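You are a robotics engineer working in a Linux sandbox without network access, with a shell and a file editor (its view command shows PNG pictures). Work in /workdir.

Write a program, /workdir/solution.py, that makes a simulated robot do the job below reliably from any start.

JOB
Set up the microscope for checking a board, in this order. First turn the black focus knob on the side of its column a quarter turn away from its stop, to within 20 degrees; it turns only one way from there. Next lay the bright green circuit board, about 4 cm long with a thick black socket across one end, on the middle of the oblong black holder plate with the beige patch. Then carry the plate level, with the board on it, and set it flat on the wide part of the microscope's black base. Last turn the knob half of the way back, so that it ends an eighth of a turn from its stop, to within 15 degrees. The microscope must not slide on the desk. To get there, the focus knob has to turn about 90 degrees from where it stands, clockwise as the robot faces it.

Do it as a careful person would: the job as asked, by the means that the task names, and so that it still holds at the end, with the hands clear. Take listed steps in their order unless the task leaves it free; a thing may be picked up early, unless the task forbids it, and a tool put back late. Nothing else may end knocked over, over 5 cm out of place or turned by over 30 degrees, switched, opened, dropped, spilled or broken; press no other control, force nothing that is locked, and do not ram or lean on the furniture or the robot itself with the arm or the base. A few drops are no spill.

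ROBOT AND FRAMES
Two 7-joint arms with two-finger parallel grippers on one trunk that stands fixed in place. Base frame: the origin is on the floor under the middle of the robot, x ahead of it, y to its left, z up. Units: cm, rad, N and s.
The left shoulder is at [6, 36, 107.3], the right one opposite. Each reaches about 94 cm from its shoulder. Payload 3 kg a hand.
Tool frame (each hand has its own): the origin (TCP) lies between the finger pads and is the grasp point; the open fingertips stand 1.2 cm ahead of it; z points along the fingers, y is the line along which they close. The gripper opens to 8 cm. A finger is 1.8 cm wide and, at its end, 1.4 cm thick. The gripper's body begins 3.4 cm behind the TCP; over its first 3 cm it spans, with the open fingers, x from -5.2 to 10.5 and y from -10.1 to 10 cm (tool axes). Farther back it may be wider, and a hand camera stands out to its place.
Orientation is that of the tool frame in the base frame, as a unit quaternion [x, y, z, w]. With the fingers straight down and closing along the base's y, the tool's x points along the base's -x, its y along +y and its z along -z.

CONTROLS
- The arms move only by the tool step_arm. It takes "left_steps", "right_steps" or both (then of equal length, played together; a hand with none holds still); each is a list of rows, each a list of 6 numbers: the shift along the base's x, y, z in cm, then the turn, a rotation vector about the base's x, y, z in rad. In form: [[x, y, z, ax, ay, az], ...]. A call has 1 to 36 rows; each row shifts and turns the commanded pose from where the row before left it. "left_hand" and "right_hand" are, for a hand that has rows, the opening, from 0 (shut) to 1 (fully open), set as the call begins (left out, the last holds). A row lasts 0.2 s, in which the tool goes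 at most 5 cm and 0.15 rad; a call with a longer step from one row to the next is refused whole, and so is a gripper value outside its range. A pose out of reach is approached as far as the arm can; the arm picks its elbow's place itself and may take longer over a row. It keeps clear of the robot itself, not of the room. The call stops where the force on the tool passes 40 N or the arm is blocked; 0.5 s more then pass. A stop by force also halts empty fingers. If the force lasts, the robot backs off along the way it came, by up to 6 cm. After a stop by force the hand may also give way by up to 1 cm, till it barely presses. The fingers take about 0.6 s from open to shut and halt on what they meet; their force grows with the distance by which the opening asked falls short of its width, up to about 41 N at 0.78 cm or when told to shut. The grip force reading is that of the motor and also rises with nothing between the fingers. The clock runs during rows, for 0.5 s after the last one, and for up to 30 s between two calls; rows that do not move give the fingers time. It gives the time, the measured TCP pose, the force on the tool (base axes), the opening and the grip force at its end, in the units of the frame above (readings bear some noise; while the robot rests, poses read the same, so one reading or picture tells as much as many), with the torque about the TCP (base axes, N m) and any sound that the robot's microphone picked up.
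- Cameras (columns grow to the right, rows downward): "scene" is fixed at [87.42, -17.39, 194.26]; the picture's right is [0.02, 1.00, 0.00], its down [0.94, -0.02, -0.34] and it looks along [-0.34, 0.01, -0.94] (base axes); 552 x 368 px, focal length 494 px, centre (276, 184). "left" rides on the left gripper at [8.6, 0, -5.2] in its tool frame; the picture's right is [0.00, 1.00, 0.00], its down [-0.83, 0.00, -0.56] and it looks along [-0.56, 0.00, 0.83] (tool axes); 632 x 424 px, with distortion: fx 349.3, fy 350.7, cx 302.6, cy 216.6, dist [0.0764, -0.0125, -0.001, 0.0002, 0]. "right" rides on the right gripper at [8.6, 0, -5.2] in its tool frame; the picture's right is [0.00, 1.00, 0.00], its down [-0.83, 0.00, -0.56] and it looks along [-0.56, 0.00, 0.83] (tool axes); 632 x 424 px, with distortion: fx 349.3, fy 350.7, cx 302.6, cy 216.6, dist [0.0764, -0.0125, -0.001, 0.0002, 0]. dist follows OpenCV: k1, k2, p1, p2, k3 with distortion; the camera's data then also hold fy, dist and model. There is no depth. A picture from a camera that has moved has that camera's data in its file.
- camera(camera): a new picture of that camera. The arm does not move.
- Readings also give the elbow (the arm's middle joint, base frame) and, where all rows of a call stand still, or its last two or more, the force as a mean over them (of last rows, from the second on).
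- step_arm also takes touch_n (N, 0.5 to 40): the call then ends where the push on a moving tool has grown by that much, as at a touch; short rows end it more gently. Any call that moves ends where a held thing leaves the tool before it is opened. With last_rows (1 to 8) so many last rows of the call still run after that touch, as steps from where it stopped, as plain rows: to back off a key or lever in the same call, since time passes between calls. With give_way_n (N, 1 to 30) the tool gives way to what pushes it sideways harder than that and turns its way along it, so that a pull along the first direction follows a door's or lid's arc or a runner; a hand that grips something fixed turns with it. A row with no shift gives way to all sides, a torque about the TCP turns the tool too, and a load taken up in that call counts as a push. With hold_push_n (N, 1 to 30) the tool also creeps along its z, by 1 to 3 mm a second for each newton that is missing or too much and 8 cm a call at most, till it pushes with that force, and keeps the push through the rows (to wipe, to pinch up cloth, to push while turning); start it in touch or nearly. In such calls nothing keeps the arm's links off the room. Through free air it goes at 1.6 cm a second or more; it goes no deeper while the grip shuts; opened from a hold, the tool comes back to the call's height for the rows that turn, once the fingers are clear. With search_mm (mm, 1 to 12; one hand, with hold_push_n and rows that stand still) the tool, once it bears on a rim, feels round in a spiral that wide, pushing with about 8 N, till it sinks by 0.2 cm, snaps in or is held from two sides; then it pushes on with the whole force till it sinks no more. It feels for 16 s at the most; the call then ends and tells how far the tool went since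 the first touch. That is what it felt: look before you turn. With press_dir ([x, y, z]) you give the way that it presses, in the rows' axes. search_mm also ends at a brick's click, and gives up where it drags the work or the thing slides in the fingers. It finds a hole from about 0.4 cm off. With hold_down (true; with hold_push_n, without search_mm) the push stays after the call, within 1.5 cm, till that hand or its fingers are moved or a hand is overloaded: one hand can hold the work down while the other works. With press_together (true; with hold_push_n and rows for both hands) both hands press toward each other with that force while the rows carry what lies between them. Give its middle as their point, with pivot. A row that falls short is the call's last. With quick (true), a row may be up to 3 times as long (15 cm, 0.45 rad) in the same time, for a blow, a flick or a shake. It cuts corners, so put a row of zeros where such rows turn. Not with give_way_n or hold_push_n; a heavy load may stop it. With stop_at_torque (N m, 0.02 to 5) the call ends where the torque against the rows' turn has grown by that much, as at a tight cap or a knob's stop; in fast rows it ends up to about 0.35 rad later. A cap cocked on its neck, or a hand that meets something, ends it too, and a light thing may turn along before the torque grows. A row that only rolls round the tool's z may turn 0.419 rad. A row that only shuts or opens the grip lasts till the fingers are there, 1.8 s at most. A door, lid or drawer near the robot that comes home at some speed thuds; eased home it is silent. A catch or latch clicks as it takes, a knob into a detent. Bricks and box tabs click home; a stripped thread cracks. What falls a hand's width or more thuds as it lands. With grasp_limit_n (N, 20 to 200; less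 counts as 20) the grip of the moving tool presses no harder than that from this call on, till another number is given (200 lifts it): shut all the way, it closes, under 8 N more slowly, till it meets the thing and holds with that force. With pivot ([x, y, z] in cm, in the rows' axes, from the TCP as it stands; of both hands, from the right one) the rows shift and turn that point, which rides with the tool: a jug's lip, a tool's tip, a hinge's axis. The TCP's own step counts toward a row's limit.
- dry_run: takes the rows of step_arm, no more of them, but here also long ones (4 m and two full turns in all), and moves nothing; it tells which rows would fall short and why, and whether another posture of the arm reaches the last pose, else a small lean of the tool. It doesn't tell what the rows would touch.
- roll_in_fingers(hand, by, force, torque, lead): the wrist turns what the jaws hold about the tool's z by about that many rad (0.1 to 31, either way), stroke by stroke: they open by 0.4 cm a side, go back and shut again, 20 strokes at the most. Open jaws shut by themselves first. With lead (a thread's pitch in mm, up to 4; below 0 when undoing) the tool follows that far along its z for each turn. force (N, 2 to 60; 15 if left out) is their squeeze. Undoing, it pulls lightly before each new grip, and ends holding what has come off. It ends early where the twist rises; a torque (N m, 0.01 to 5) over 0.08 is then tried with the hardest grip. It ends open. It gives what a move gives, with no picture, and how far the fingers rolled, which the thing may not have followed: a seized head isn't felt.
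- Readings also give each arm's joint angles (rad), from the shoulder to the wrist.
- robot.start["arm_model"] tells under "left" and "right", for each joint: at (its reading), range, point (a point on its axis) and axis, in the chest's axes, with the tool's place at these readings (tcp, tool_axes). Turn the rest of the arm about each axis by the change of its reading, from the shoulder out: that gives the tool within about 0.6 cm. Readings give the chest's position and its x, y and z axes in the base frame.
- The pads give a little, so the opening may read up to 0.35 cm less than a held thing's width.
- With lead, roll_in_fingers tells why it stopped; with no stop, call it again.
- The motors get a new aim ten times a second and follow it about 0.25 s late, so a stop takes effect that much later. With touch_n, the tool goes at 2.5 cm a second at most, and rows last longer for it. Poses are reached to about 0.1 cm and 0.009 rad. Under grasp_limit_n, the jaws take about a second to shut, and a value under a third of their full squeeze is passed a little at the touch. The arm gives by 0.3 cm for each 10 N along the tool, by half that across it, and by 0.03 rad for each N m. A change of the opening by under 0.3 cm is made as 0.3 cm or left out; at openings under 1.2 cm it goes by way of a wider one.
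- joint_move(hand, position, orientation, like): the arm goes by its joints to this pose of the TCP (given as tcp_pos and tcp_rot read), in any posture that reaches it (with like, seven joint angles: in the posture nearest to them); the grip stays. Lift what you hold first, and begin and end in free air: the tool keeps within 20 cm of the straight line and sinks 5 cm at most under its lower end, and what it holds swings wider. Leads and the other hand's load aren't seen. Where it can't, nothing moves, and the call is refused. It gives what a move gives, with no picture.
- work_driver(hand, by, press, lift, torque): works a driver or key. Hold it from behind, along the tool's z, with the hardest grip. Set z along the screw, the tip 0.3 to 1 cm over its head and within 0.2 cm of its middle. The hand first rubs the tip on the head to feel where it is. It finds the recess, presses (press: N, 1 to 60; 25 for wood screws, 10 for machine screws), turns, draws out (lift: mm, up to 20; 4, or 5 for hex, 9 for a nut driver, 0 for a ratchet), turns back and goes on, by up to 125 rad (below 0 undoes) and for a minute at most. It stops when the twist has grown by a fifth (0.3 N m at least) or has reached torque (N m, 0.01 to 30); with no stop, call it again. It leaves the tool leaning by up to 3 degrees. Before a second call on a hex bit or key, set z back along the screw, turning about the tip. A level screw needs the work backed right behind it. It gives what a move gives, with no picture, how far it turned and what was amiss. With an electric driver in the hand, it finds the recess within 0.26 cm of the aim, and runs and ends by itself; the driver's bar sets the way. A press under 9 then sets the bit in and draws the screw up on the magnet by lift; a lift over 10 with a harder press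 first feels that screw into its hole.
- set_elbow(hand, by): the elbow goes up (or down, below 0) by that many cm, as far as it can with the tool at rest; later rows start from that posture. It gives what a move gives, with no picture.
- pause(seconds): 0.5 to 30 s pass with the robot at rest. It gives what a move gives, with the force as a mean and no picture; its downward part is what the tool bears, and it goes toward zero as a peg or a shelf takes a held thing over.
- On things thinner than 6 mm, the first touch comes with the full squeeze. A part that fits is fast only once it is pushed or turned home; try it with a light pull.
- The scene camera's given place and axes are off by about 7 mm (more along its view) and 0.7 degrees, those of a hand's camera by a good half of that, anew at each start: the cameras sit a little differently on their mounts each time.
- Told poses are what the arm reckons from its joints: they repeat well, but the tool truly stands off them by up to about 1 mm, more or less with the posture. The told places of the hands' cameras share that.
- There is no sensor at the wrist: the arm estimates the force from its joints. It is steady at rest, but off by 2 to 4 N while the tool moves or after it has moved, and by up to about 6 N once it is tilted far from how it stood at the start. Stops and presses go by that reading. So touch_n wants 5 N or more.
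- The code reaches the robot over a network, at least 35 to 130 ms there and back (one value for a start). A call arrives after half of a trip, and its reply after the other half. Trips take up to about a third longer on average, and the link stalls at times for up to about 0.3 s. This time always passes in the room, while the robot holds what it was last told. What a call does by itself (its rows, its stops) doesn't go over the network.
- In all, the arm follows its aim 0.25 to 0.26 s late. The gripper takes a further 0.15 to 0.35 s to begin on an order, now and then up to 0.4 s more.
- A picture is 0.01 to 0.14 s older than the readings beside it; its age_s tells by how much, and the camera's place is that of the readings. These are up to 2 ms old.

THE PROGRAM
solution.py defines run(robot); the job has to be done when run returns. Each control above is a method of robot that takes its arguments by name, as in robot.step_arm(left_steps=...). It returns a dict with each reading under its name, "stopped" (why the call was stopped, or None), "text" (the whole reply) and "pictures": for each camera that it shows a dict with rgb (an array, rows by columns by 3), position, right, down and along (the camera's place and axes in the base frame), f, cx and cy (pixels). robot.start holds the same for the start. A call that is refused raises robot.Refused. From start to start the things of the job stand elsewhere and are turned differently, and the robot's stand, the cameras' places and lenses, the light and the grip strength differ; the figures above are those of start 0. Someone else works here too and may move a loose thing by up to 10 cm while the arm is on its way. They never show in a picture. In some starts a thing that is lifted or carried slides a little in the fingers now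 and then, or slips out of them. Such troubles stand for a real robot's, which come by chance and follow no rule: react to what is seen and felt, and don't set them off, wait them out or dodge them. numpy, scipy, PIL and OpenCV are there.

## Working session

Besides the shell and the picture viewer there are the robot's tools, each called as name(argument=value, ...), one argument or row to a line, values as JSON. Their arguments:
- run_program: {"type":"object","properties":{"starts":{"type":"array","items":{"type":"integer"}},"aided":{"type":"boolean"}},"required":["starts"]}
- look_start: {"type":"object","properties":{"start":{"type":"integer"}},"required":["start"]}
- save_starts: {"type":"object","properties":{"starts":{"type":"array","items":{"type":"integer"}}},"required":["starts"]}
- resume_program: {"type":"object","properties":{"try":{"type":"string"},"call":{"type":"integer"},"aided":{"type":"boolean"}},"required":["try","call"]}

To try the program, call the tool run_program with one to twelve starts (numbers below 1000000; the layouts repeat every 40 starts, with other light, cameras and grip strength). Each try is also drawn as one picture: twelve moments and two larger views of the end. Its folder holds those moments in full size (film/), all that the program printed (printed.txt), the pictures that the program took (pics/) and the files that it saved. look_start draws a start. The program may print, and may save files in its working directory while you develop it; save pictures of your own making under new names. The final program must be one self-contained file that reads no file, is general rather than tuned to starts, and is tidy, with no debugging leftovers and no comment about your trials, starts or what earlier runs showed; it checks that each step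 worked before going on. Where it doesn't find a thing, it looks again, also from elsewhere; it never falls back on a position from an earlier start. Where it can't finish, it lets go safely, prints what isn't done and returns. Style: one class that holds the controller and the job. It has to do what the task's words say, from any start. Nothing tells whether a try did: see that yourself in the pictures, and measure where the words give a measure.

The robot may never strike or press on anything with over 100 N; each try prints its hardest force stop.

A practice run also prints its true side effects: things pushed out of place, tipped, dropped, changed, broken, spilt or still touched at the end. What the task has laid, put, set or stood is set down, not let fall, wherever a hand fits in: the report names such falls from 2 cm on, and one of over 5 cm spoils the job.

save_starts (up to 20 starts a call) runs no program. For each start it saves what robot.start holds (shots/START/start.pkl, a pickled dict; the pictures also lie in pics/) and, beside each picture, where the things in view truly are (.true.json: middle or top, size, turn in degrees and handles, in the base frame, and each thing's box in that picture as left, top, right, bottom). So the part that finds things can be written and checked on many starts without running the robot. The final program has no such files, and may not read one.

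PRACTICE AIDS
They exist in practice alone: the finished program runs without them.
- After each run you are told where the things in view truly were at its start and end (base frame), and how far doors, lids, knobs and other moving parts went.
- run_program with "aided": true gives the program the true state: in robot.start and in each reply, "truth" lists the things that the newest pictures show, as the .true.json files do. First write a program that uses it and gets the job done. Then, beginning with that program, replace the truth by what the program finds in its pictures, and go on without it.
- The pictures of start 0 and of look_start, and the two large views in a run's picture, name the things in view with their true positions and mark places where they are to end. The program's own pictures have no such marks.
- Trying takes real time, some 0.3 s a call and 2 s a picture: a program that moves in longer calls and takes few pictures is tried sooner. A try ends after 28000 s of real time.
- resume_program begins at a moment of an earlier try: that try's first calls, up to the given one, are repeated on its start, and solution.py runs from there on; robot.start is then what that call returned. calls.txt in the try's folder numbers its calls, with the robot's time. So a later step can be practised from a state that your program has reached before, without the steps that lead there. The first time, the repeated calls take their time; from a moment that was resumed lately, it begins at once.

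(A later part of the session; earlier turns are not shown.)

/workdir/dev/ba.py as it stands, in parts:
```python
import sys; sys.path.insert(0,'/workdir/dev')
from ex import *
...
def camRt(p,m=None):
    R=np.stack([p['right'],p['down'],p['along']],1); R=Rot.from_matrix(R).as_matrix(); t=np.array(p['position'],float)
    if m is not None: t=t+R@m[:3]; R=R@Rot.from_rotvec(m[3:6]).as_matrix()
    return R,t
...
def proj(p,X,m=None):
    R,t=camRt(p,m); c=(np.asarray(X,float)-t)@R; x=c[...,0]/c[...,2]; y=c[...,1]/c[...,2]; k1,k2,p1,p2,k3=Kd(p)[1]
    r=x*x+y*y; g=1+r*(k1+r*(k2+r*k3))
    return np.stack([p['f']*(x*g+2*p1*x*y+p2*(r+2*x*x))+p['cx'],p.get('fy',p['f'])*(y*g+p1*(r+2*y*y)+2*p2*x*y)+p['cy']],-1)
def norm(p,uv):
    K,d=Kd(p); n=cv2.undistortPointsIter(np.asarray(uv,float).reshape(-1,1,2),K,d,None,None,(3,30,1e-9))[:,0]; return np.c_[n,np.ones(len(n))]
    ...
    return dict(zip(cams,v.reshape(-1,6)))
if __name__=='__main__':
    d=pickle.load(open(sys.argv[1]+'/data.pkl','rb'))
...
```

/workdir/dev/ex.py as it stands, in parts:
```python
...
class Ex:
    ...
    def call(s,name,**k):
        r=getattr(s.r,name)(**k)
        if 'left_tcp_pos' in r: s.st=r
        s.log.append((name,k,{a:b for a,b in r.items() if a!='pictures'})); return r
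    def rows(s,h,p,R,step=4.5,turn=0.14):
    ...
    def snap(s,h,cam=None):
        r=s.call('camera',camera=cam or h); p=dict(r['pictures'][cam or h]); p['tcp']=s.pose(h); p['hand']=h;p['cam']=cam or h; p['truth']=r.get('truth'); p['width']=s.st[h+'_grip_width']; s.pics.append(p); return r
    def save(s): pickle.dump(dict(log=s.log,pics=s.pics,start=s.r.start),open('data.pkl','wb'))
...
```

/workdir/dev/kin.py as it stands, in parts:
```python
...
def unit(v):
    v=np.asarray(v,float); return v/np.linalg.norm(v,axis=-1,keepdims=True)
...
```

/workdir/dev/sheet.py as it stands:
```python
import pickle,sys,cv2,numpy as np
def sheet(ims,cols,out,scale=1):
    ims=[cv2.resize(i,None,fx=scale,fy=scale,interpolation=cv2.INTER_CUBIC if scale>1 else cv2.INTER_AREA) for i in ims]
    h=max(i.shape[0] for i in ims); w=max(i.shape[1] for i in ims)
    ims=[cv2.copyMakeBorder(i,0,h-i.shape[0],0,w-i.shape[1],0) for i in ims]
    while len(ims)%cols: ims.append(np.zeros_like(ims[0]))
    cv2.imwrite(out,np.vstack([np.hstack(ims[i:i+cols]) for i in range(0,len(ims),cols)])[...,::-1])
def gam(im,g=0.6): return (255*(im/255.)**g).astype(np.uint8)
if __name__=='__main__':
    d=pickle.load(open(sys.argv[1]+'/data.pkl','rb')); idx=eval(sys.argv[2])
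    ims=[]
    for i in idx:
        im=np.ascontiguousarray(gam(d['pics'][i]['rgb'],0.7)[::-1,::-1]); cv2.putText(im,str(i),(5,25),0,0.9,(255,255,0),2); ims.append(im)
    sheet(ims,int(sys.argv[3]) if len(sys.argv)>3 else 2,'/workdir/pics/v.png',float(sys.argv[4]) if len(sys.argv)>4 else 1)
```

```bash
cd /workdir && cat > dev/mfit.py <<'E'
import sys; sys.path.insert(0,'/workdir/dev')
from ba import *
from sheet import *
from scipy.spatial import ConvexHull
from types import SimpleNamespace as NS
def lathe(o,a,prof,n=32):
    a=unit(a); u=unit(np.cross(a,[0,0,1] if abs(a[2])<.99 else [1,0,0])); v=np.cross(a,u); t=np.arange(n)*2*np.pi/n
    ring=np.outer(np.cos(t),u)+np.outer(np.sin(t),v)
    return np.vstack([np.array(o)+a*h+r*ring for h,r in prof])
def slab(corners,r,z0,z1,b=0,b0=0):
    prof=[(z0,r-b0),(z0+.3*b0,r-.3*b0),(z0+b0,r),(z1-b,r),(z1-.3*b,r-.3*b),(z1,r-b)]
    return np.vstack([lathe((x,y,0),(0,0,1),prof,24) for x,y in corners])
def part(v,shade):
    h=ConvexHull(v); f=np.repeat(np.arange(len(h.simplices)),3); k=np.tile([0,1,2],len(h.simplices)); g=h.neighbors[f,k]; m=f<g
    e=np.stack([h.simplices[f,(k+1)%3],h.simplices[f,(k+2)%3],f,g],1)[m]
    return NS(v=v,eq=h.equations,pl=np.unique(h.equations.round(5),axis=0),e=e,shade=shade,c=v[h.vertices].mean(0))
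def hit(pt,c,d):
    den=d@pt.pl[:,:3].T; t=-(pt.pl[:,:3]@c+pt.pl[:,3])/np.where(np.abs(den)<1e-9,1e-9,den)
    a=np.where(den<0,t,0).max(1); b=np.where(den>=0,t,np.inf).min(1)
    return np.where(a<b,a,np.inf)
def contour(parts,p,m,T,step=5):
    R,t=T; Rc,c0=camRt(p,m); c=R.T@(c0-t); out=[]
    for k,pt in enumerate(parts):
        if pt.shade is None: continue
        s=pt.eq[:,:3]@c+pt.eq[:,3]>0; e=pt.e[s[pt.e[:,2]]!=s[pt.e[:,3]]]
        W=pt.v@R.T+t; z=(W-c0)@Rc[:,2]; e=e[(z[e[:,0]]>2)&(z[e[:,1]]>2)]
        if not len(e): continue
        A=proj(p,W[e[:,0]],m); B=proj(p,W[e[:,1]],m); L=np.minimum(np.linalg.norm(A-B,axis=1),900); cum=np.r_[0,np.cumsum(L)]
        q=np.arange(step/2,cum[-1],step); i=np.searchsorted(cum,q)-1; fr=(q-cum[i])/L[i]; e=e[i]
        X=pt.v[e[:,0]]*(1-fr[:,None])+pt.v[e[:,1]]*fr[:,None]
        N=unit(np.cross(pt.v[e[:,1]]-pt.v[e[:,0]],X-c)); N*=np.sign(np.sum(N*(X-pt.c),1))[:,None]
        dist=np.linalg.norm(X-c,axis=1); off=N*dist[:,None]*3/p['f']
        ok=np.ones(len(X),bool); back=np.full(len(X),np.inf); bs=np.zeros(len(X))
        for o in parts:
            if o is pt: continue
            ok&=hit(o,c,unit(X-off-c))>np.minimum(dist,hit(pt,c,unit(X-off-c)))-0.05
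            ho=hit(o,c,unit(X+off-c)); ok&=ho>dist-0.3; nb=ho<back; bs[nb]=o.shade or 0; back[nb]=ho[nb]
        ok&=(bs!=pt.shade)|(pt.shade==0)&np.isinf(back)
        uv=proj(p,X@R.T+t,m); tg=unit(proj(p,(X+0.01*unit(pt.v[e[:,1]]-pt.v[e[:,0]]))@R.T+t,m)-uv); n=np.c_[tg[:,1],-tg[:,0]]
        n*=np.sign(np.sum(n*(proj(p,(X+off)@R.T+t,m)-uv),1))[:,None]
        H,Wd=p['rgb'].shape[:2]; ok&=(uv[:,0]>4)&(uv[:,0]<Wd-5)&(uv[:,1]>4)&(uv[:,1]<H-5)
        pol=np.where(pt.shade<0,1,np.where(bs<0,-1,0))
        out.append(np.c_[np.full(len(X),k),e[:,:2],fr,uv,n,pol][ok])
    return np.vstack(out)
def edges(p,C,rng):
    if 'g' not in p: p['g']=cv2.GaussianBlur(p['rgb'].astype(np.float32),(0,0),0.8)
    s=np.arange(-rng-1,rng+1.01,0.5); uv=C[:,4:6]; n=C[:,6:8]; tg=np.c_[n[:,1],-n[:,0]]; pr=0
    for o in (-1.5,0,1.5):
        xy=(uv[:,None]+n[:,None]*s[None,:,None]+o*tg[:,None]).astype(np.float32); pr=pr+cv2.remap(p['g'],xy[...,0],xy[...,1],cv2.INTER_LINEAR,borderMode=cv2.BORDER_REPLICATE)/3
    d=pr[:,2:]-pr[:,:-2]; s=s[1:-1]; mag=np.sqrt((d*d).mean(2)); sg=np.sign(d.max(2)+d.min(2))
    G=np.where((C[:,8:9]==0)|(sg==C[:,8:9]),mag,0); pk=(G[:,1:-1]>=G[:,:-2])&(G[:,1:-1]>G[:,2:])
    sc=np.where(pk,np.minimum(G[:,1:-1],15+0.2*G[:,1:-1])*np.exp(-0.5*(s[1:-1]/rng)**2*2),0); i=sc.argmax(1)+1; r=np.arange(len(i))
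    a,b,c=G[r,i-1],G[r,i],G[r,i+1]; sub=np.clip(0.5*(a-c)/np.minimum(a-2*b+c,-1e-6),-1,1)
    return uv+n*(s[i]+0.5*sub)[:,None],(sc.max(1)>0)&(b>4)
def pose(x): return Rot.from_rotvec([0,0,x[3]]).as_matrix()@Rot.from_rotvec([x[4],x[5],0]).as_matrix(),np.array(x[:3])
def draw(p,C,E=None,ok=None,s=2):
    im=cv2.resize(gam(p['rgb'],0.6),None,fx=s,fy=s,interpolation=cv2.INTER_CUBIC)
    for u in C[:,4:6]: cv2.circle(im,tuple(np.round(((u+.5)*s-.5)*16).astype(int)),20,(0,255,255),-1,cv2.LINE_AA,4)
    return im
E
cat > dev/fit_scope.py <<'E'
from mfit import *
S0=dict(xf=14.4,yf=12.5,rf=1.6,xa=-1.3,ya=1.5,ra=1.7,h=2.0,b=0.4,cr=1.4,ct=33.2,bx=2.4,by=2.4,bz0=17.2,bz1=22.8,kr=2.0,k0=3.9,k1=5.0,kb=0.3,kz=20.,kx=0.,sr=0.8,
 ax=1.0,az0=18.8,az1=21.2,hx=8.5,lr=3.7,l0=12.8,l1=14.2,zr=3.2,z0=15.3,z1=17.6,wr=2.9,w1=23.,ur=3.4,u0=24.,u1=26.8,u2=27.5,ut=2.4,ex=16.3,ey=3.2,ez=33.2,edx=0.68,edy=0.2,er=1.55,el=3.0,tr=1.2,fr=2.1,f1=3.0)
def scope(S):
    S=NS(**S); P=[]
    P.append((np.vstack([slab([(S.xf,S.yf),(S.xf,-S.yf)],S.rf,0,S.h,S.b),slab([(S.xa,S.ya),(S.xa,-S.ya)],S.ra,0,S.h,S.b)]),-1))
    P.append((lathe((0,0,0),(0,0,1),[(S.h,S.cr),(S.ct,S.cr)]),0))
    P.append((lathe((0,0,0),(0,0,1),[(S.h,S.fr),(S.f1-.3,S.fr),(S.f1+.1,S.cr)]),None))
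    P.append((slab([(a*(S.bx-.3),b*(S.by-.3)) for a in(-1,1) for b in(-1,1)],.3,S.bz0,S.bz1,.29,.29),-1))
    P.append((lathe((S.kx,0,S.kz),(0,-1,0),[(S.k0,S.kr-S.kb),(S.k0+S.kb,S.kr),(S.k1-S.kb,S.kr),(S.k1,S.kr-S.kb)]),-1))
    P.append((lathe((S.kx,0,S.kz),(0,-1,0),[(S.by,S.sr),(S.k0,S.sr)]),-1))
    P.append((slab([(a,b*(S.ax-.2)) for a in(2,6) for b in(-1,1)],.2,S.az0,S.az1,.19,.19),-1))
    H=(S.hx,0,0);Z=(0,0,1)
    P.append((lathe(H,Z,[(S.l0,S.lr),(S.l1,S.lr)]),-1))
    P.append((lathe(H,Z,[(S.z0,S.zr),(S.z1,S.zr)]),-1))
    P.append((lathe(H,Z,[(S.l1,S.wr),(S.w1,S.wr)]),1))
    P.append((lathe(H,Z,[(S.w1,S.wr),(S.u0,S.ur),(S.u1,S.ur),(S.u2,S.ut)]),1))
    for s in(-1,1):
        a=-unit([S.edx,s*S.edy,0.7]); o=(S.ex,s*S.ey,S.ez)
        P.append((lathe(o,a,[(0,S.er),(S.el,S.er)]),-1)); P.append((lathe(o,a,[(S.el,S.tr),(9.5,S.tr)]),1))
    return P
if __name__=='__main__':
    d=pickle.load(open('/workdir/runs/005_start28/data.pkl','rb')); M=pickle.load(open('/workdir/runs/005_start28/mount.pkl','rb'))
    pics=[d['pics'][i] for i in (7,8,9,10,11,12,13,19,20,21,22,23,24,25)]
    keys=[k for k in S0]; s0=np.array([S0[k] for k in keys])
    x0=np.r_[60.9,-26.55,76,np.pi,0,0,M['left'],M['right'],np.zeros(6*len(pics)),s0]; x=x0.copy()
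    sd=np.r_[.03,.03,.01,.003,.0005,.0005,np.tile([.2,.2,.2,.004,.004,.004],2),np.tile([.05,.05,.05,.001,.001,.001],len(pics)),np.full(len(keys),1.)]
    sd[len(x0)-len(keys)+keys.index('kx')]=0.02
    def mt(x,i): return (x[6:12] if pics[i]['cam']=='left' else x[12:18])+x[18+6*i:24+6*i]
    def shp(x): return scope(dict(zip(keys,x[-len(keys):])))
    for rng in (14,10,8,6,4,3,2.5,2.5):
        parts=[part(*a) for a in shp(x)]; obs=[]; ofs=np.cumsum([0]+[len(a.v) for a in parts])
        for i,p in enumerate(pics):
            C=contour(parts,p,mt(x,i),pose(x),4); E,ok=edges(p,C,rng); ok&=~((C[:,5]>295)&(np.abs(C[:,4]-302)>110)); obs.append((C[ok],E[ok]))
        def res(x):
            V=np.vstack([a[0] for a in shp(x)]); R,t=pose(x); o=[]
            for i,(C,E) in enumerate(obs):
                k=ofs[C[:,0].astype(int)]; X=V[k+C[:,1].astype(int)]*(1-C[:,3:4])+V[k+C[:,2].astype(int)]*C[:,3:4]
                o.append(np.sum((proj(pics[i],X@R.T+t,mt(x,i))-E)*C[:,6:8],1))
            return np.concatenate(o)
        r=res(x); J=np.stack([(res(x+np.eye(len(x))[j]*1e-4)-r)/1e-4 for j in range(len(x))],1); dx=np.zeros(len(x))
        for _ in range(10):
            w=1/(1+((r+J@dx)/(rng/4))**2)/4; dx=np.linalg.solve(J.T@(J*w[:,None])+np.diag(sd**-2),-J.T@(w*r)-(x-x0)/sd**2)
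        x=x+dx; print(rng,len(r),np.median(np.abs(r)))
    print(x[:6],'\n',x[6:18].reshape(2,6)*[1,1,1,57.3,57.3,57.3]); S={k:round(float(v),2) for k,v in zip(keys,x[-len(keys):])}; print(S); pickle.dump((S,x[6:18]),open('/workdir/dev/scope.pkl','wb'))
    parts=[part(*a) for a in shp(x)]
    sheet([draw(pics[i],contour(parts,pics[i],mt(x,i),pose(x),5),s=1.5)[::-1,::-1][:,150:800] for i in (0,3,4,7,11,13)],3,'/workdir/pics/v.png')
E
cd dev && time python3 fit_scope.py
```

```text
14 5297 2.75409303605557
10 5594 0.9390704948455202
8 5604 0.8479702994227383
6 5585 0.7703686207532949
4 5441 0.6615876108407972
3 5162 0.5833192579448139
2.5 4909 0.5209264513105173
2.5 4837 0.49180688802151273
[ 60.858 -26.651  75.998   3.152  -0.001   0.   ] 
 [[-0.164  0.061 -1.137 -0.396  0.274  0.287]
 [ 0.765 -0.503 -0.138  0.104 -0.467  0.337]]
{'xf': 13.54, 'yf': 11.97, 'rf': 2.49, 'xa': -0.84, 'ya': 3.02, 'ra': 2.08, 'h': 1.45, 'b': 0.39, 'cr': 1.51, 'ct': 33.08, 'bx': 2.62, 'by': 2.39, 'bz0': 16.97, 'bz1': 22.95, 'kr': 2.1, 'k0': 4.03, 'k1': 5.06, 'kb': 0.35, 'kz': 19.91, 'kx': -0.0, 'sr': 0.95, 'ax': 1.51, 'az0': 18.19, 'az1': 20.55, 'hx': 9.42, 'lr': 3.9, 'l0': 12.57, 'l1': 14.24, 'zr': 3.32, 'z0': 15.33, 'z1': 17.38, 'wr': 3.09, 'w1': 21.88, 'ur': 3.76, 'u0': 23.75, 'u1': 26.59, 'u2': 27.0, 'ut': 3.42, 'ex': 16.06, 'ey': 3.06, 'ez': 32.55, 'edx': 0.62, 'edy': 0.04, 'er': 1.5, 'el': 2.42, 'tr': 1.25, 'fr': 2.1, 'f1': 3.0}
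real	0m11.516s
user	0m13.988s
sys	0m0.250s
```

View /workdir/pics/v.png

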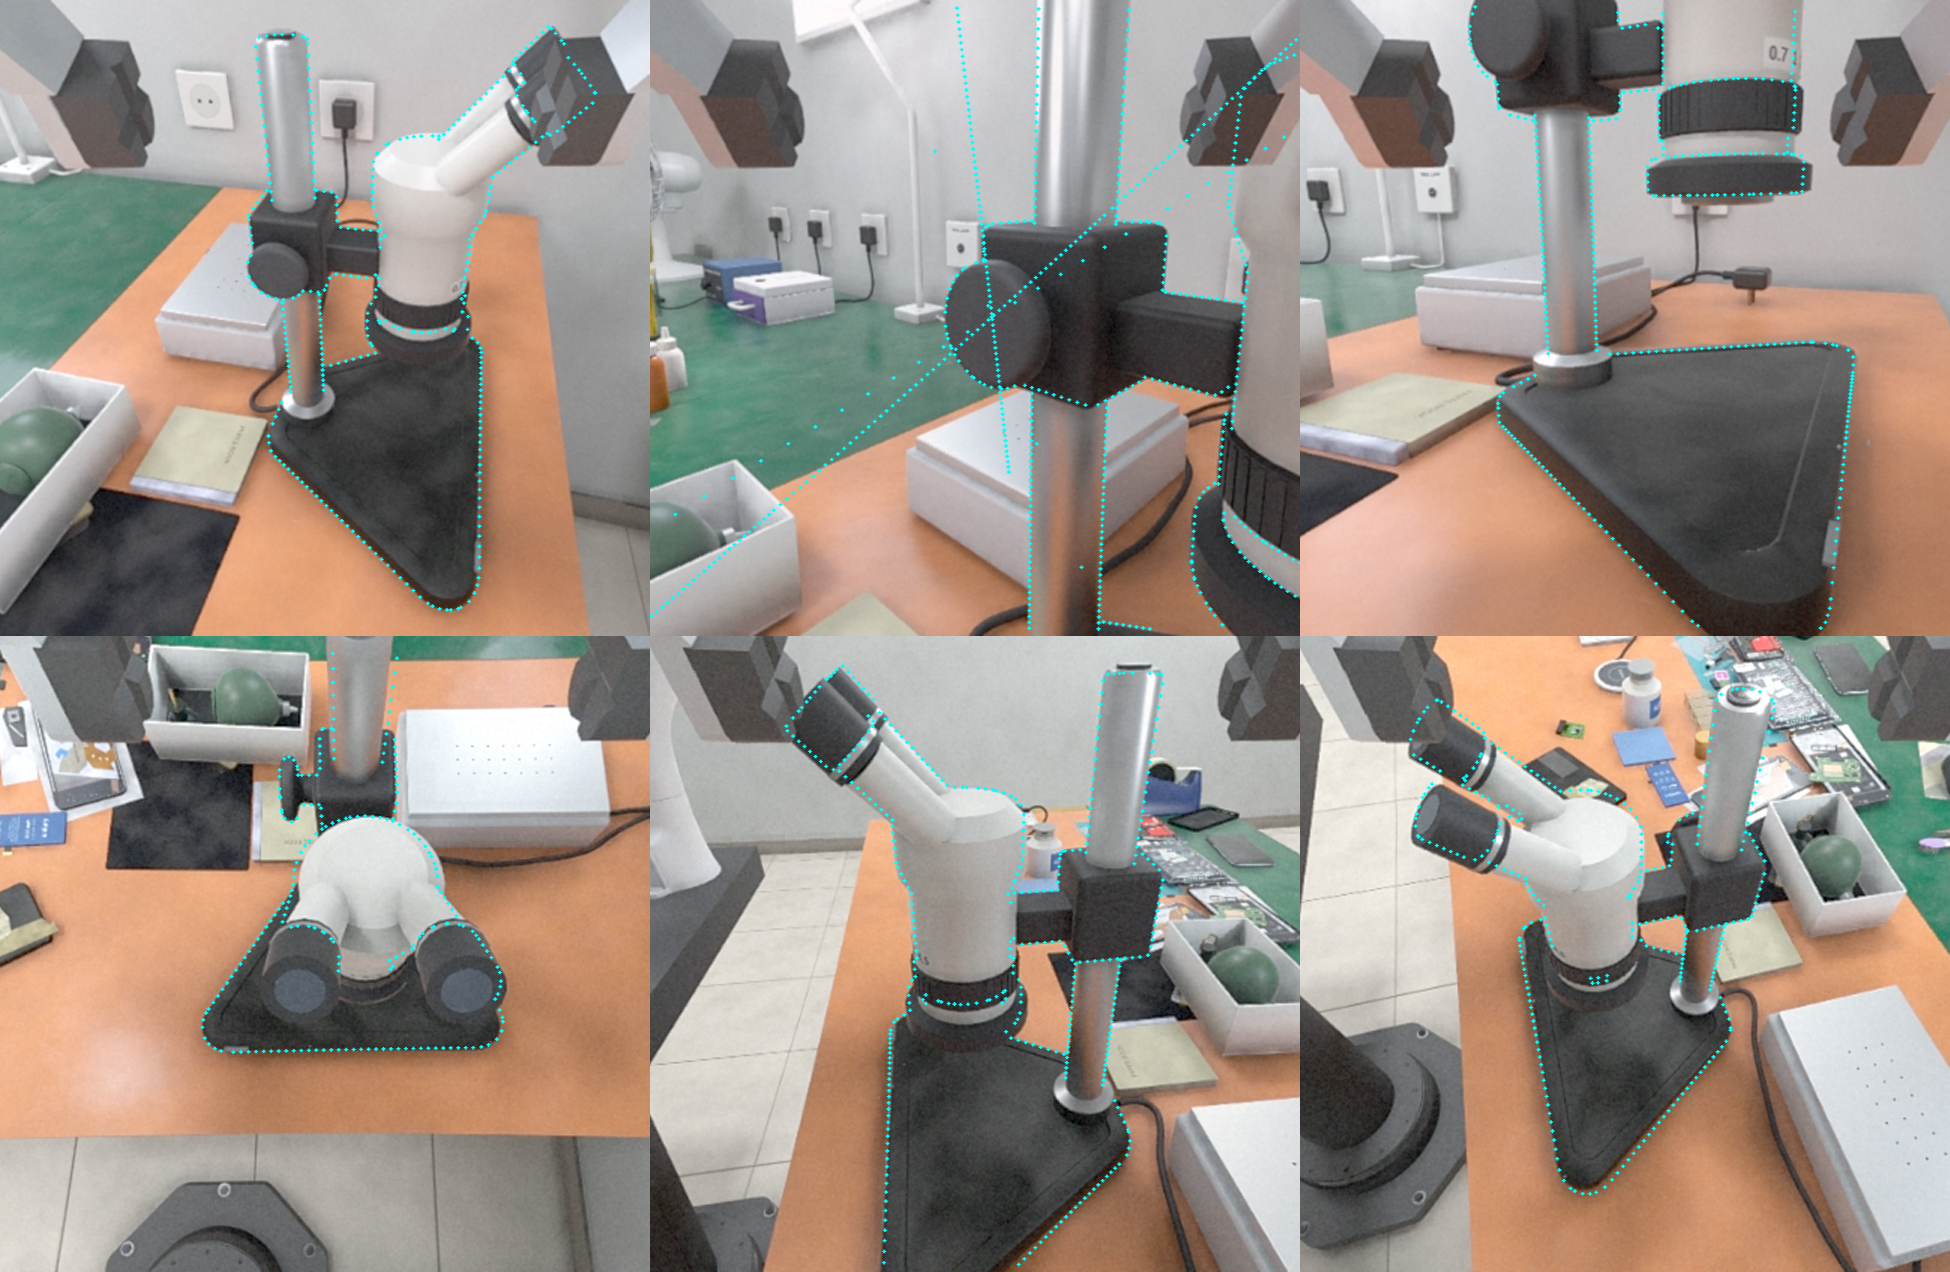

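```bash
cd /workdir/dev && python3 - <<'E'
import re
s=open('ba.py').read()
s=s.replace("r=x*x+y*y; g=","r=np.minimum(x*x+y*y,3); g=")
open('ba.py','w').write(s)
s=open('fit_scope.py').read()
s=re.sub(r"S0=dict\(.*?\)\ndef","""S0=dict(xf=13.6,yf=11.9,xg=13.6,yg=11.9,rf=2.4,xa=-0.9,ya=3.,yb=3.,ra=2.1,h=1.6,b=0.4,cr=1.5,ct=33.1,bx=2.6,by=2.4,bz0=17.,bz1=23,kr=2.1,k0=4.,k1=5.05,kb=0.35,kz=20.,kx=0.,sr=0.95,
 ax=1.5,az0=18.2,az1=20.6,hx=9.4,lr=3.9,l0=12.6,l1=14.2,zr=3.3,z0=15.3,z1=17.4,wr=3.1,w1=22.,ur=3.75,u0=23.75,u1=26.6,u2=27.6,ut=2.8,ex=16.6,ey=3.2,ez=33.,edx=0.65,edy=0.15,er=1.55,el=3.2,tr=1.25,fr=2.1,f1=3.0)
def""",s,flags=re.S,count=1)
s=s.replace("(S.xf,-S.yf)","(S.xg,-S.yg)").replace("(S.xa,-S.ya)","(S.xa,-S.yb)").replace("np.r_[.03,.03,.01,.003,","np.r_[.03,.03,.01,.001,")
s=s.replace("for rng in (14,10,8,6,4,3,2.5,2.5)","x[12:18]=x0[12:18]=[.5,-.5,.3,0,0,0]\n    for rng in (12,12,12,10,10,8,8,6,6,4,4,3,2.5,2.5)").replace("print(rng,len(r),np.median(np.abs(r)))","rr=(rng,len(r),np.median(np.abs(r)))").replace("print(x[:6],","print(rr,x[18:-len(keys)].reshape(-1,6).std(0),x[:6],")
s=s.replace("(0,3,4,7,11,13)","(6,7,13)")
open('fit_scope.py','w').write(s)
E
python3 fit_scope.py
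```

```text
(2.5, 4927, np.float64(0.42281314730643876)) [0.074 0.046 0.017 0.    0.001 0.001] [ 60.842 -26.702  75.998   3.145  -0.001   0.   ] 
 [[-0.1   -0.04  -1.186 -0.386  0.114  0.41 ]
 [ 0.887 -0.621  0.019 -0.07  -0.513  0.31 ]]
{'xf': 13.77, 'yf': 11.63, 'xg': 13.55, 'yg': 12.22, 'rf': 2.33, 'xa': -0.78, 'ya': 2.93, 'yb': 3.21, 'ra': 2.09, 'h': 1.45, 'b': 0.33, 'cr': 1.52, 'ct': 32.96, 'bx': 2.68, 'by': 2.18, 'bz0': 16.92, 'bz1': 22.91, 'kr': 2.1, 'k0': 4.12, 'k1': 5.28, 'kb': 0.52, 'kz': 19.76, 'kx': 0.0, 'sr': 0.96, 'ax': 1.44, 'az0': 18.12, 'az1': 20.5, 'hx': 9.46, 'lr': 3.94, 'l0': 12.45, 'l1': 14.09, 'zr': 3.35, 'z0': 15.19, 'z1': 17.27, 'wr': 3.1, 'w1': 22.32, 'ur': 3.76, 'u0': 23.32, 'u1': 26.49, 'u2': 26.98, 'ut': 3.29, 'ex': 16.15, 'ey': 3.13, 'ez': 32.45, 'edx': 0.63, 'edy': 0.06, 'er': 1.48, 'el': 2.45, 'tr': 1.25, 'fr': 2.1, 'f1': 3.0}
```

View /workdir/pics/v.png

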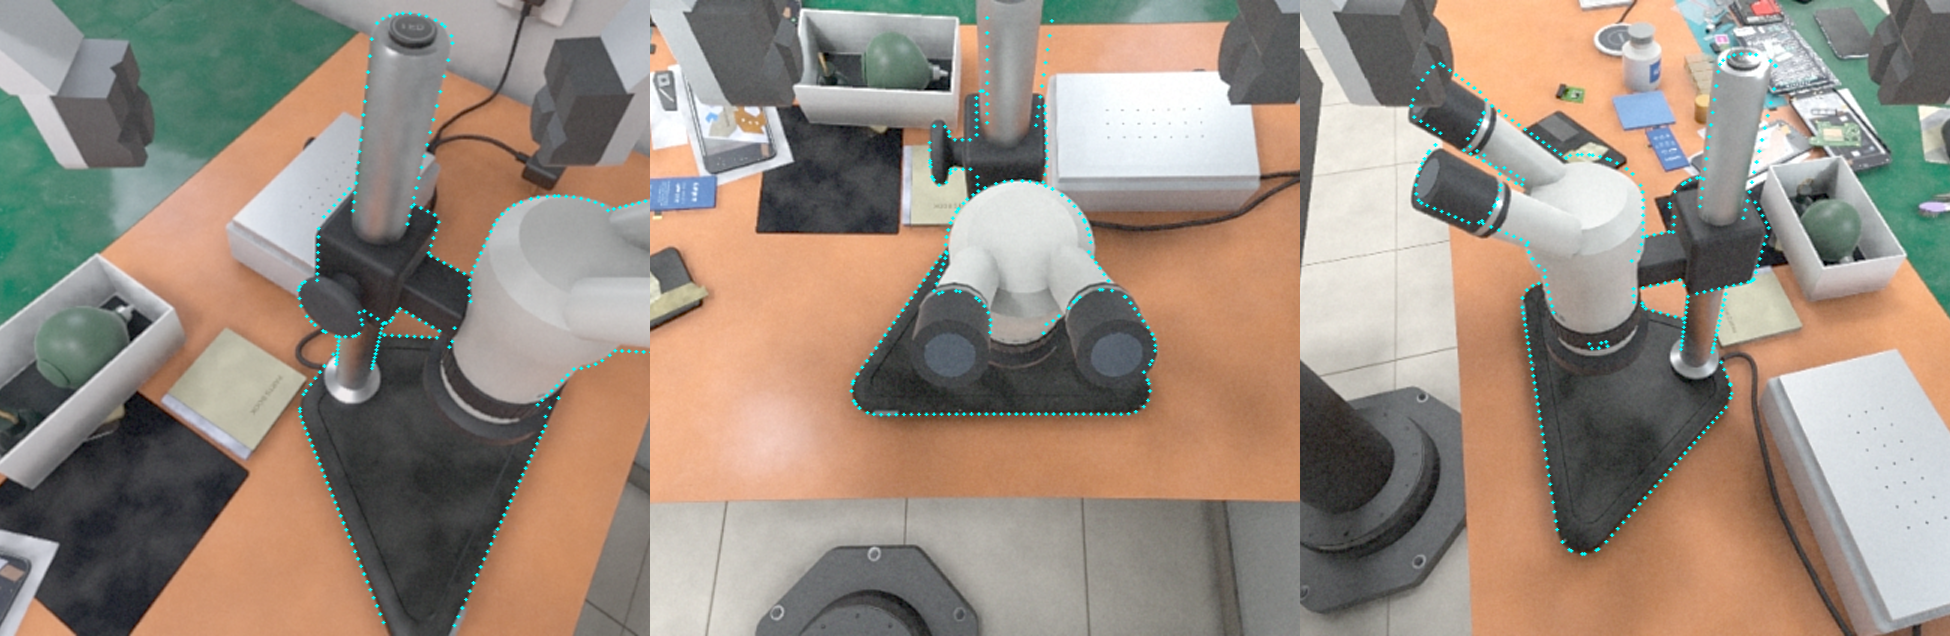

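```bash
cd /workdir/dev && python3 - <<'E'
from mfit import *
d=pickle.load(open('/workdir/runs/005_start28/data.pkl','rb')); P=d['pics']
print([p['width'] for p in P[13:19]])
def crop(im,x0,y0,w,h,s=5):
    c=cv2.resize(gam(im,0.55)[y0:y0+h,x0:x0+w],None,fx=s,fy=s,interpolation=cv2.INTER_CUBIC)
    for x in range((x0//20+1)*20,x0+w,20): cv2.putText(c,str(x),(int((x-x0+.5)*s)-12,22),0,.4,(0,0,255)); cv2.line(c,(int((x-x0+.5)*s),0),(int((x-x0+.5)*s),8),(0,0,255))
    for y in range((y0//20+1)*20,y0+h,20): cv2.putText(c,str(y),(10,int((y-y0+.5)*s)+4),0,.4,(0,0,255)); cv2.line(c,(0,int((y-y0+.5)*s)),(8,int((y-y0+.5)*s)),(0,0,255))
    return c
im=np.mean([P[i]['rgb'] for i in (1,2,3)],0).astype(np.uint8)
sheet([crop(im,70,304,130,120),crop(im,410,304,130,120),crop(P[17]['rgb'],240,304,130,120)],3,'/workdir/pics/v.png')
E
```

```text
[8.01, 5.98, 3.99, 1.99, 0.0, 7.98]
```

View /workdir/pics/v.png

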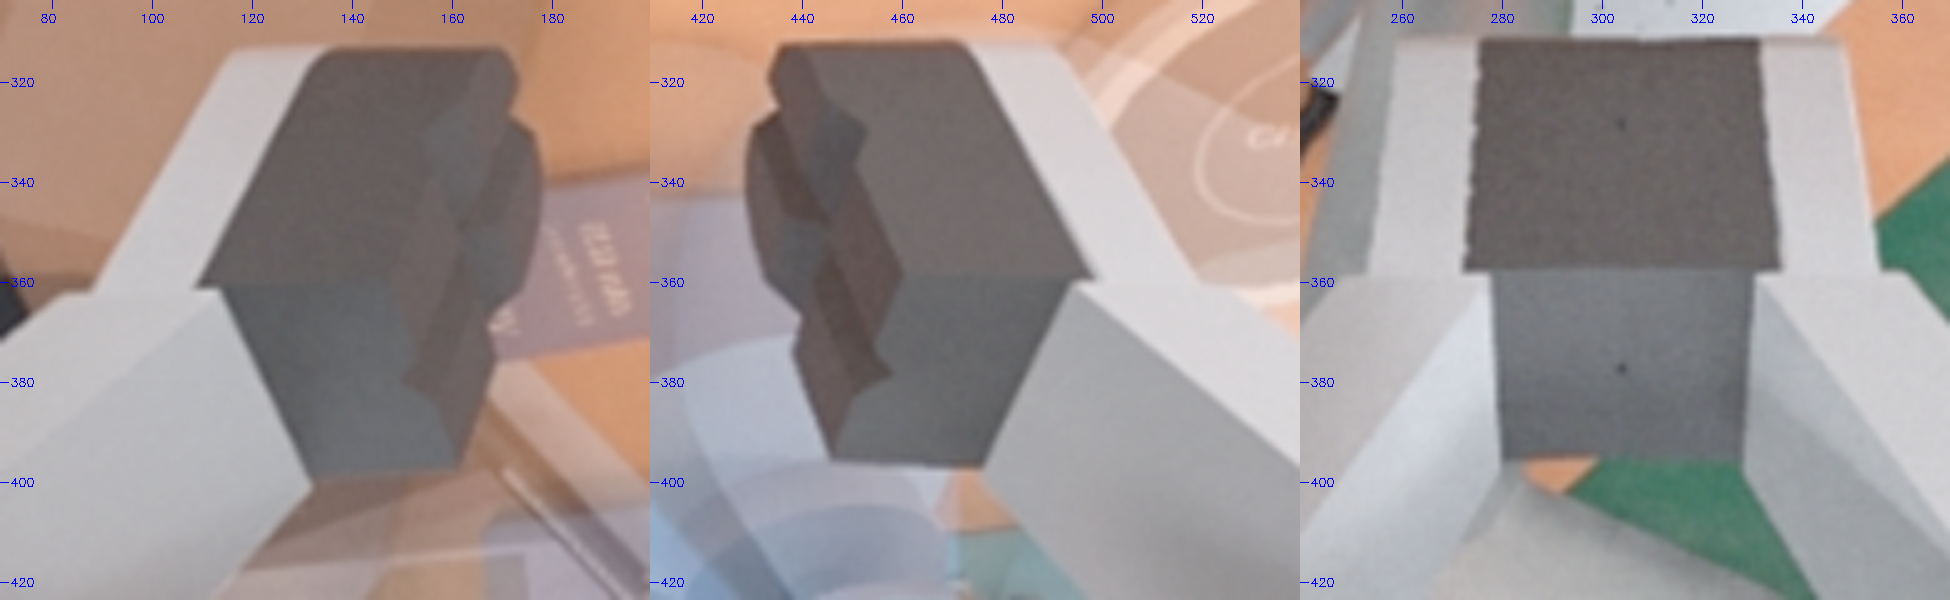

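```bash
cd /workdir/dev && cat > fit_finger.py <<'E'
from mfit import *
F0=dict(a0=0.76,a1=0.80,b0=0.68,b1=0.68,zb=-0.58,zt=1.2,xt=0.83,xk=-0.88,xf=0.88)
def fsegs(F):
    F=NS(**F)
    return np.array([[(F.xf,F.a0,1.05),(F.xf,F.a1,-0.45)],[(0.7,F.b0,F.zb),(-0.7,F.b1,F.zb)],[(F.xt,0.1,F.zt),(F.xt,0.65,F.zt)],[(F.xk,0.1,F.zb),(F.xk,0.55,F.zb)]])
OUT=np.array([(0,1,0),(0,1,0),(0,0,1),(-1,0,0)])
def fpts(F,w):
    S=fsegs(F); t=np.linspace(0,1,9)[:,None]; X=(S[:,None,0]*(1-t)+S[:,None,1]*t).reshape(-1,3)+[0,w/2,0]
    D=np.repeat(S[:,1]-S[:,0],9,0); O=np.repeat(OUT,9,0); m=[1,-1,1]
    return np.vstack([X,X*m]),np.vstack([D,D*m]),np.vstack([O,O*m])
def toolpic(p):
    q={k:p[k] for k in('rgb','f','fy','cx','cy','dist')}; q.update(position=np.array([8.62,0,-5.15]),right=CAM_R[:,0],down=CAM_R[:,1],along=CAM_R[:,2]); return q
def fC(p,m,F,w):
    X,D,O=fpts(F,w); uv=proj(p,X,m); tg=unit(proj(p,X+.01*D,m)-uv); n=np.c_[tg[:,1],-tg[:,0]]; n*=np.sign(np.sum(n*(proj(p,X+.01*O,m)-uv),1))[:,None]
    return np.c_[np.zeros((len(X),4)),uv,n,np.ones(len(X))]
def coarse(p,F,w):
    g=cv2.GaussianBlur(np.log(p['rgb'].astype(np.float32).mean(2)+20),(0,0),1.5)
    X,D,O=fpts(F,w); k=np.tile(np.arange(36)<18,2); C=fC(p,None,F,w)[k]; X=X[k]; best=(-9,None)
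    ax=np.arange(-1.4,1.41,.07); G=np.stack(np.meshgrid(ax,ax,ax[::2]),-1).reshape(-1,3)
    uv=proj(p,X[None]-(G@CAM_R.T)[:,None]).astype(np.float32); n=C[:,6:8].astype(np.float32)
    f=lambda u:cv2.remap(g,u[...,0],u[...,1],cv2.INTER_LINEAR,borderMode=cv2.BORDER_REPLICATE)
    o,i=f(uv+3*n),f(uv-3*n); d=np.clip(o-i,-.5,.8); sc=d.mean(1)-0.5*i.std(1)-.5*o.std(1)-.3*i.mean(1); j=sc.argmax(); return np.r_[G[j],0,0,0],sc[j]
if __name__=='__main__':
    G=[]
    d=pickle.load(open('/workdir/runs/005_start28/data.pkl','rb')); P=d['pics']
    G.append([(toolpic(P[i]),P[i]['width']) for i in (1,5,13,14,15,16,17)]); G.append([(toolpic(P[i]),P[i]['width']) for i in (19,21,24,25,26)])
    for s in range(40):
        d=pickle.load(open(f'/workdir/shots/{s}/start.pkl','rb'))
        for h in('left','right'): G.append([(toolpic(d['pictures'][h]),d[h+'_grip_width'])])
    keys=list(F0); f0=np.array([F0[k] for k in keys]); f=f0.copy(); sdf=np.array([.2,.2,.2,.2,.2,.02,.02,.02,.02]); sdm=np.array([.4]*3+[.005]*3)
    co=[coarse(g[0][0],F0,g[0][1]) for g in G]; M=np.array([c[0] for c in co]); print('coarse score',np.sort([c[1] for c in co])[[0,1,2,40,-1]])
    for rng in (6,5,4,3,2.5,2.5):
        H=np.diag(np.r_[sdf**-2,np.tile(sdm**-2,len(G))]); b=-H@np.r_[f-f0,M.ravel()]; med=[]; nf=len(f)
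        for gi,g in enumerate(G):
            obs=[]
            for p,w in g:
                C=fC(p,M[gi],dict(zip(keys,f)),w); E,ok=edges(p,C,rng); ok&=(C[:,5]<420); obs.append((C,E,ok))
            def res(x): return np.concatenate([np.sum((proj(p,fpts(dict(zip(keys,x[:nf])),w)[0],x[nf:])-E)*C[:,6:8],1)[ok] for (p,w),(C,E,ok) in zip(g,obs)])
            x=np.r_[f,M[gi]]; r=res(x); J=np.stack([(res(x+np.eye(len(x))[j]*1e-4)-r)/1e-4 for j in range(len(x))],1); w=1/(1+(r/(rng/4))**2)
            ix=np.r_[np.arange(nf),nf+6*gi+np.arange(6)]; H[np.ix_(ix,ix)]+=J.T@(J*w[:,None]); b[ix]-=J.T@(w*r); med.append(np.median(np.abs(r)))
        dx=np.linalg.solve(H,b); f+=dx[:nf]; M+=dx[nf:].reshape(-1,6)
    print(np.sort(med)[[0,40,-3,-2,-1]],med[:2]); F={k:round(float(v),3) for k,v in zip(keys,f)}; print(F); pickle.dump(F,open('finger.pkl','wb'))
    u=[1,1,1,57.3,57.3,57.3]; print(M[:2]*u,'\nmean',M.mean(0)*u,'\nsd',M.std(0)*u,'\nmax',np.abs(M).max(0)*u); print(M[2+56:2+58]*u)
    sheet([draw(G[i][0][0],fC(G[i][0][0],M[i],F,8),s=2)[560:,80:1160] for i in (0,1,int(np.argmax(med)),int(np.argmin([c[1] for c in co])))],2,'/workdir/pics/v.png',0.8)
E
time python3 fit_finger.py
```

```text
Traceback (most recent call last):
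  File "/workdir/dev/fit_finger.py", line 31, in <module>
    co=[coarse(g[0][0],F0,g[0][1]) for g in G]; M=np.array([c[0] for c in co]); print('coarse score',np.sort([c[1] for c in co])[[0,1,2,40,-1]])
        ~~~~~~^^^^^^^^^^^^^^^^^^^^
  File "/workdir/dev/fit_finger.py", line 22, in coarse
    o,i=f(uv+3*n),f(uv-3*n); d=np.clip(o-i,-.5,.8); sc=d.mean(1)-0.5*i.std(1)-.5*o.std(1)-.3*i.mean(1); j=sc.argmax(); return np.r_[G[j],0,0,0],sc[j]
        ~^^^^^^^^
  File "/workdir/dev/fit_finger.py", line 21, in <lambda>
    f=lambda u:cv2.remap(g,u[...,0],u[...,1],cv2.INTER_LINEAR,borderMode=cv2.BORDER_REPLICATE)
               ~~~~~~~~~^^^^^^^^^^^^^^^^^^^^^^^^^^^^^^^^^^^^^^^^^^^^^^^^^^^^^^^^^^^^^^^^^^^^^^
cv2.error: OpenCV(4.12.0) /io/opencv/modules/imgproc/src/imgwarp.cpp:1713: error: (-215:Assertion failed) dst.cols < SHRT_MAX && dst.rows < SHRT_MAX && src.cols < SHRT_MAX && src.rows < SHRT_MAX in function 'remap'


real	0m0.658s
user	0m0.524s
sys	0m0.266s
```

View /workdir/pics/v.png

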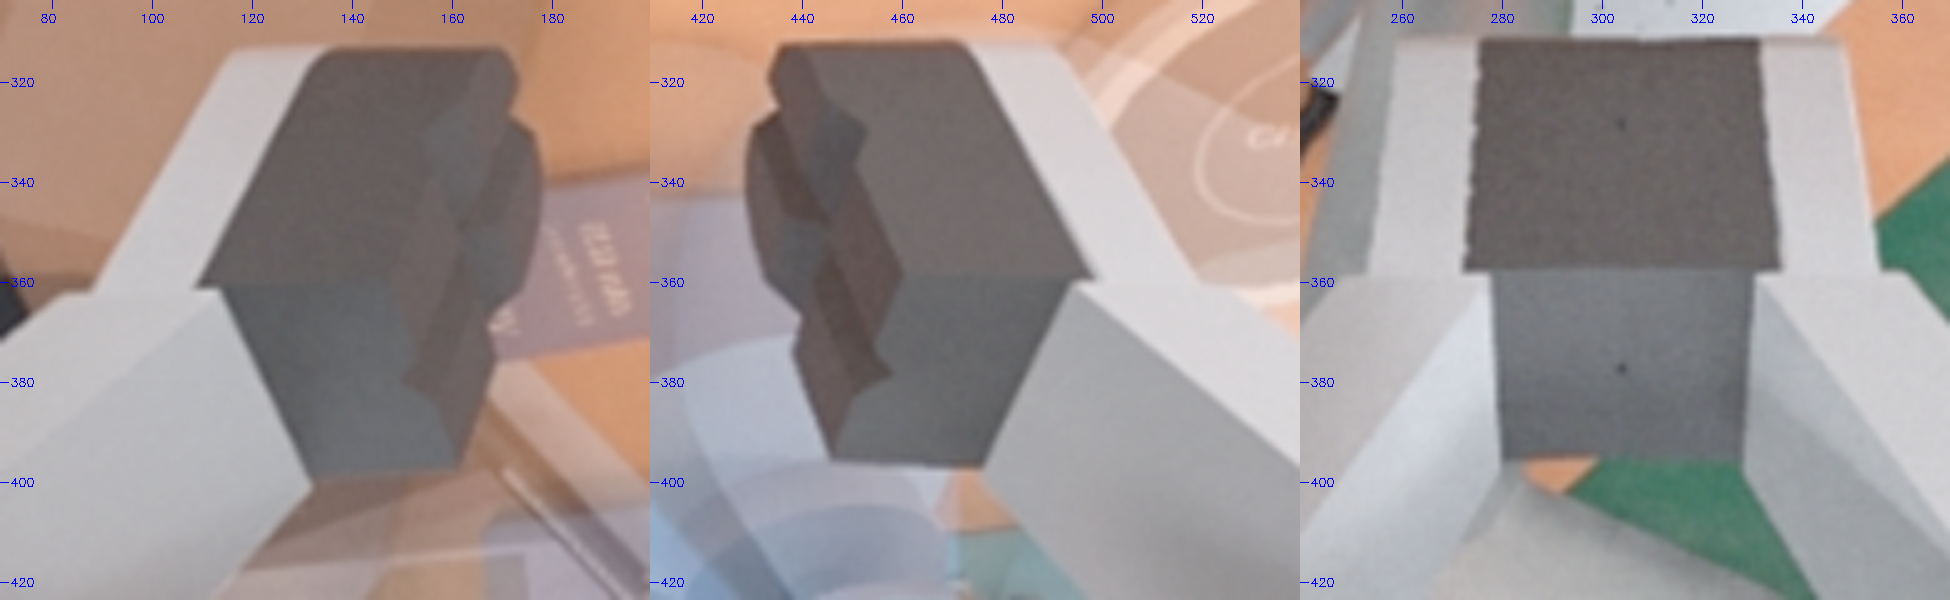

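```bash
cd /workdir/dev && sed -i 's/ax=np.arange(-1.4,1.41,.07)/ax=np.arange(-1.4,1.41,.08)/' fit_finger.py && time python3 fit_finger.py
```

```text
coarse score [-1.249 -1.176 -1.101 -0.791 -0.596]
[0.048 0.139 0.393 0.445 0.466] [np.float64(0.39282890409231813), np.float64(0.12226975336671524)]
{'a0': 0.852, 'a1': 0.863, 'b0': 0.793, 'b1': 0.79, 'zb': -0.535, 'zt': 1.215, 'xt': 0.84, 'xk': -0.892, 'xf': 0.89}
[[-0.076  0.271 -0.852  0.057  0.295  0.109]
 [ 0.3   -0.669  0.33   0.009  0.115  0.065]] 
mean [-0.034  0.075 -0.041 -0.008  0.014  0.015] 
sd [0.257 0.244 0.47  0.037 0.106 0.194] 
max [0.748 0.669 1.129 0.121 0.295 0.715]
[[-0.037  0.26  -0.86   0.011  0.138  0.182]
 [ 0.304 -0.448  0.001  0.029  0.047 -0.011]]
real	0m6.080s
user	0m5.586s
sys	0m1.038s
```

View /workdir/pics/v.png

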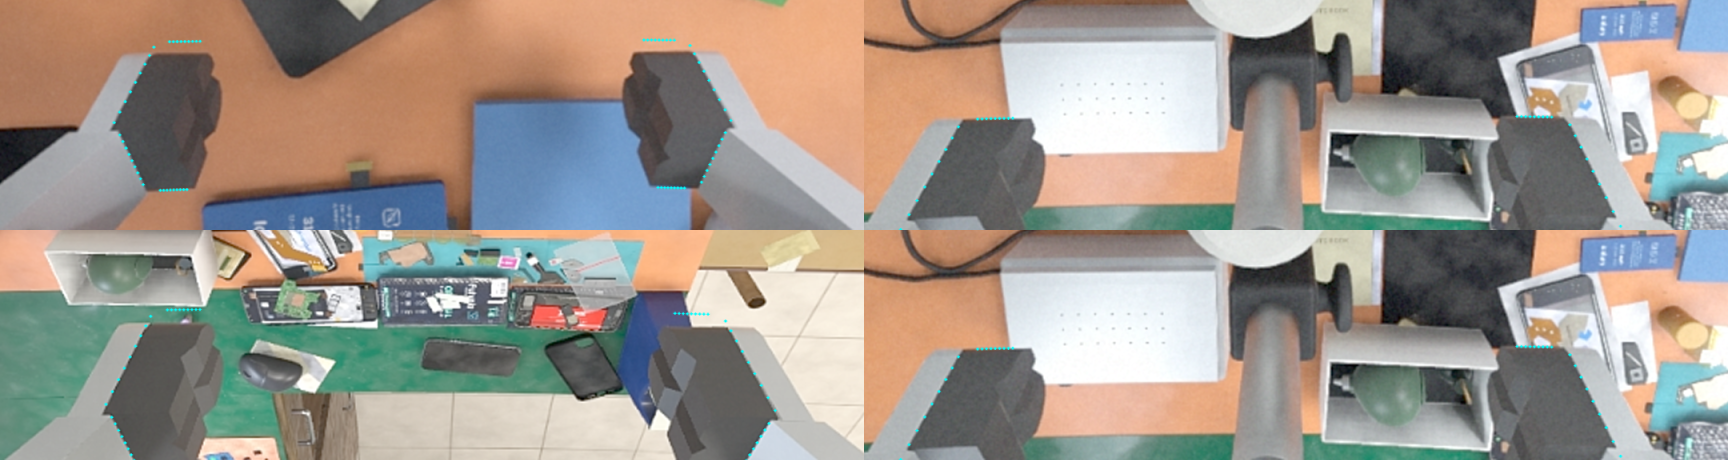

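```bash
cd /workdir/dev && sed -i 's/^F0=.*/F0=dict(a0=0.85,a1=0.86,b0=0.79,b1=0.79,zb=-0.6,zt=0.95,xt=0.84,xk=-0.88,xf=0.88)/; s/sdf=np.array(\[.2,.2,.2,.2,.2,.02,.02,.02,.02\])/sdf=np.array([.2,.2,.2,.2,.3,.3,.01,.2,.01])/; s/(F.xf,F.a0,1.05),(F.xf,F.a1,-0.45)/(F.xf,F.a0,F.zt-.2),(F.xf,F.a1,F.zb+.12)/; s/k=np.tile(np.arange(36)<18,2)/k=np.tile(np.arange(36)<27,2)/; s/for rng in (6,5,4,3,2.5,2.5)/for rng in (8,8,6,5,4,3,2.5,2.5)/' fit_finger.py && sed -i 's/sc=d.mean(1)-0.5\*i.std(1)-.5\*o.std(1)-.3\*i.mean(1)/ins=uv[...,1]<420; sc=(d*ins).sum(1)\/(ins.sum(1)+8)-0.5*i.std(1)-.3*i.mean(1)/' fit_finger.py && time python3 fit_finger.py
```

```text
coarse score [-0.897 -0.88  -0.863 -0.776 -0.558]
[0.048 0.118 0.206 0.224 0.503] [np.float64(0.16227741539477297), np.float64(0.09262254834172962)]
{'a0': 0.952, 'a1': 0.954, 'b0': 0.808, 'b1': 0.803, 'zb': -0.449, 'zt': 1.14, 'xt': 0.835, 'xk': -0.777, 'xf': 0.88}
[[-0.057  0.121 -0.877  0.092  0.219  0.176]
 [ 0.315 -0.689  0.099  0.016  0.067  0.076]] 
mean [-0.036 -0.075 -0.06   0.004  0.018  0.002] 
sd [0.26  0.244 0.471 0.04  0.096 0.208] 
max [0.761 0.689 1.125 0.124 0.219 0.514]
[[-0.039  0.091 -0.881 -0.026  0.148  0.181]
 [ 0.309 -0.687  0.098  0.054  0.054  0.002]]
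real	0m8.334s
user	0m7.820s
sys	0m1.163s
```

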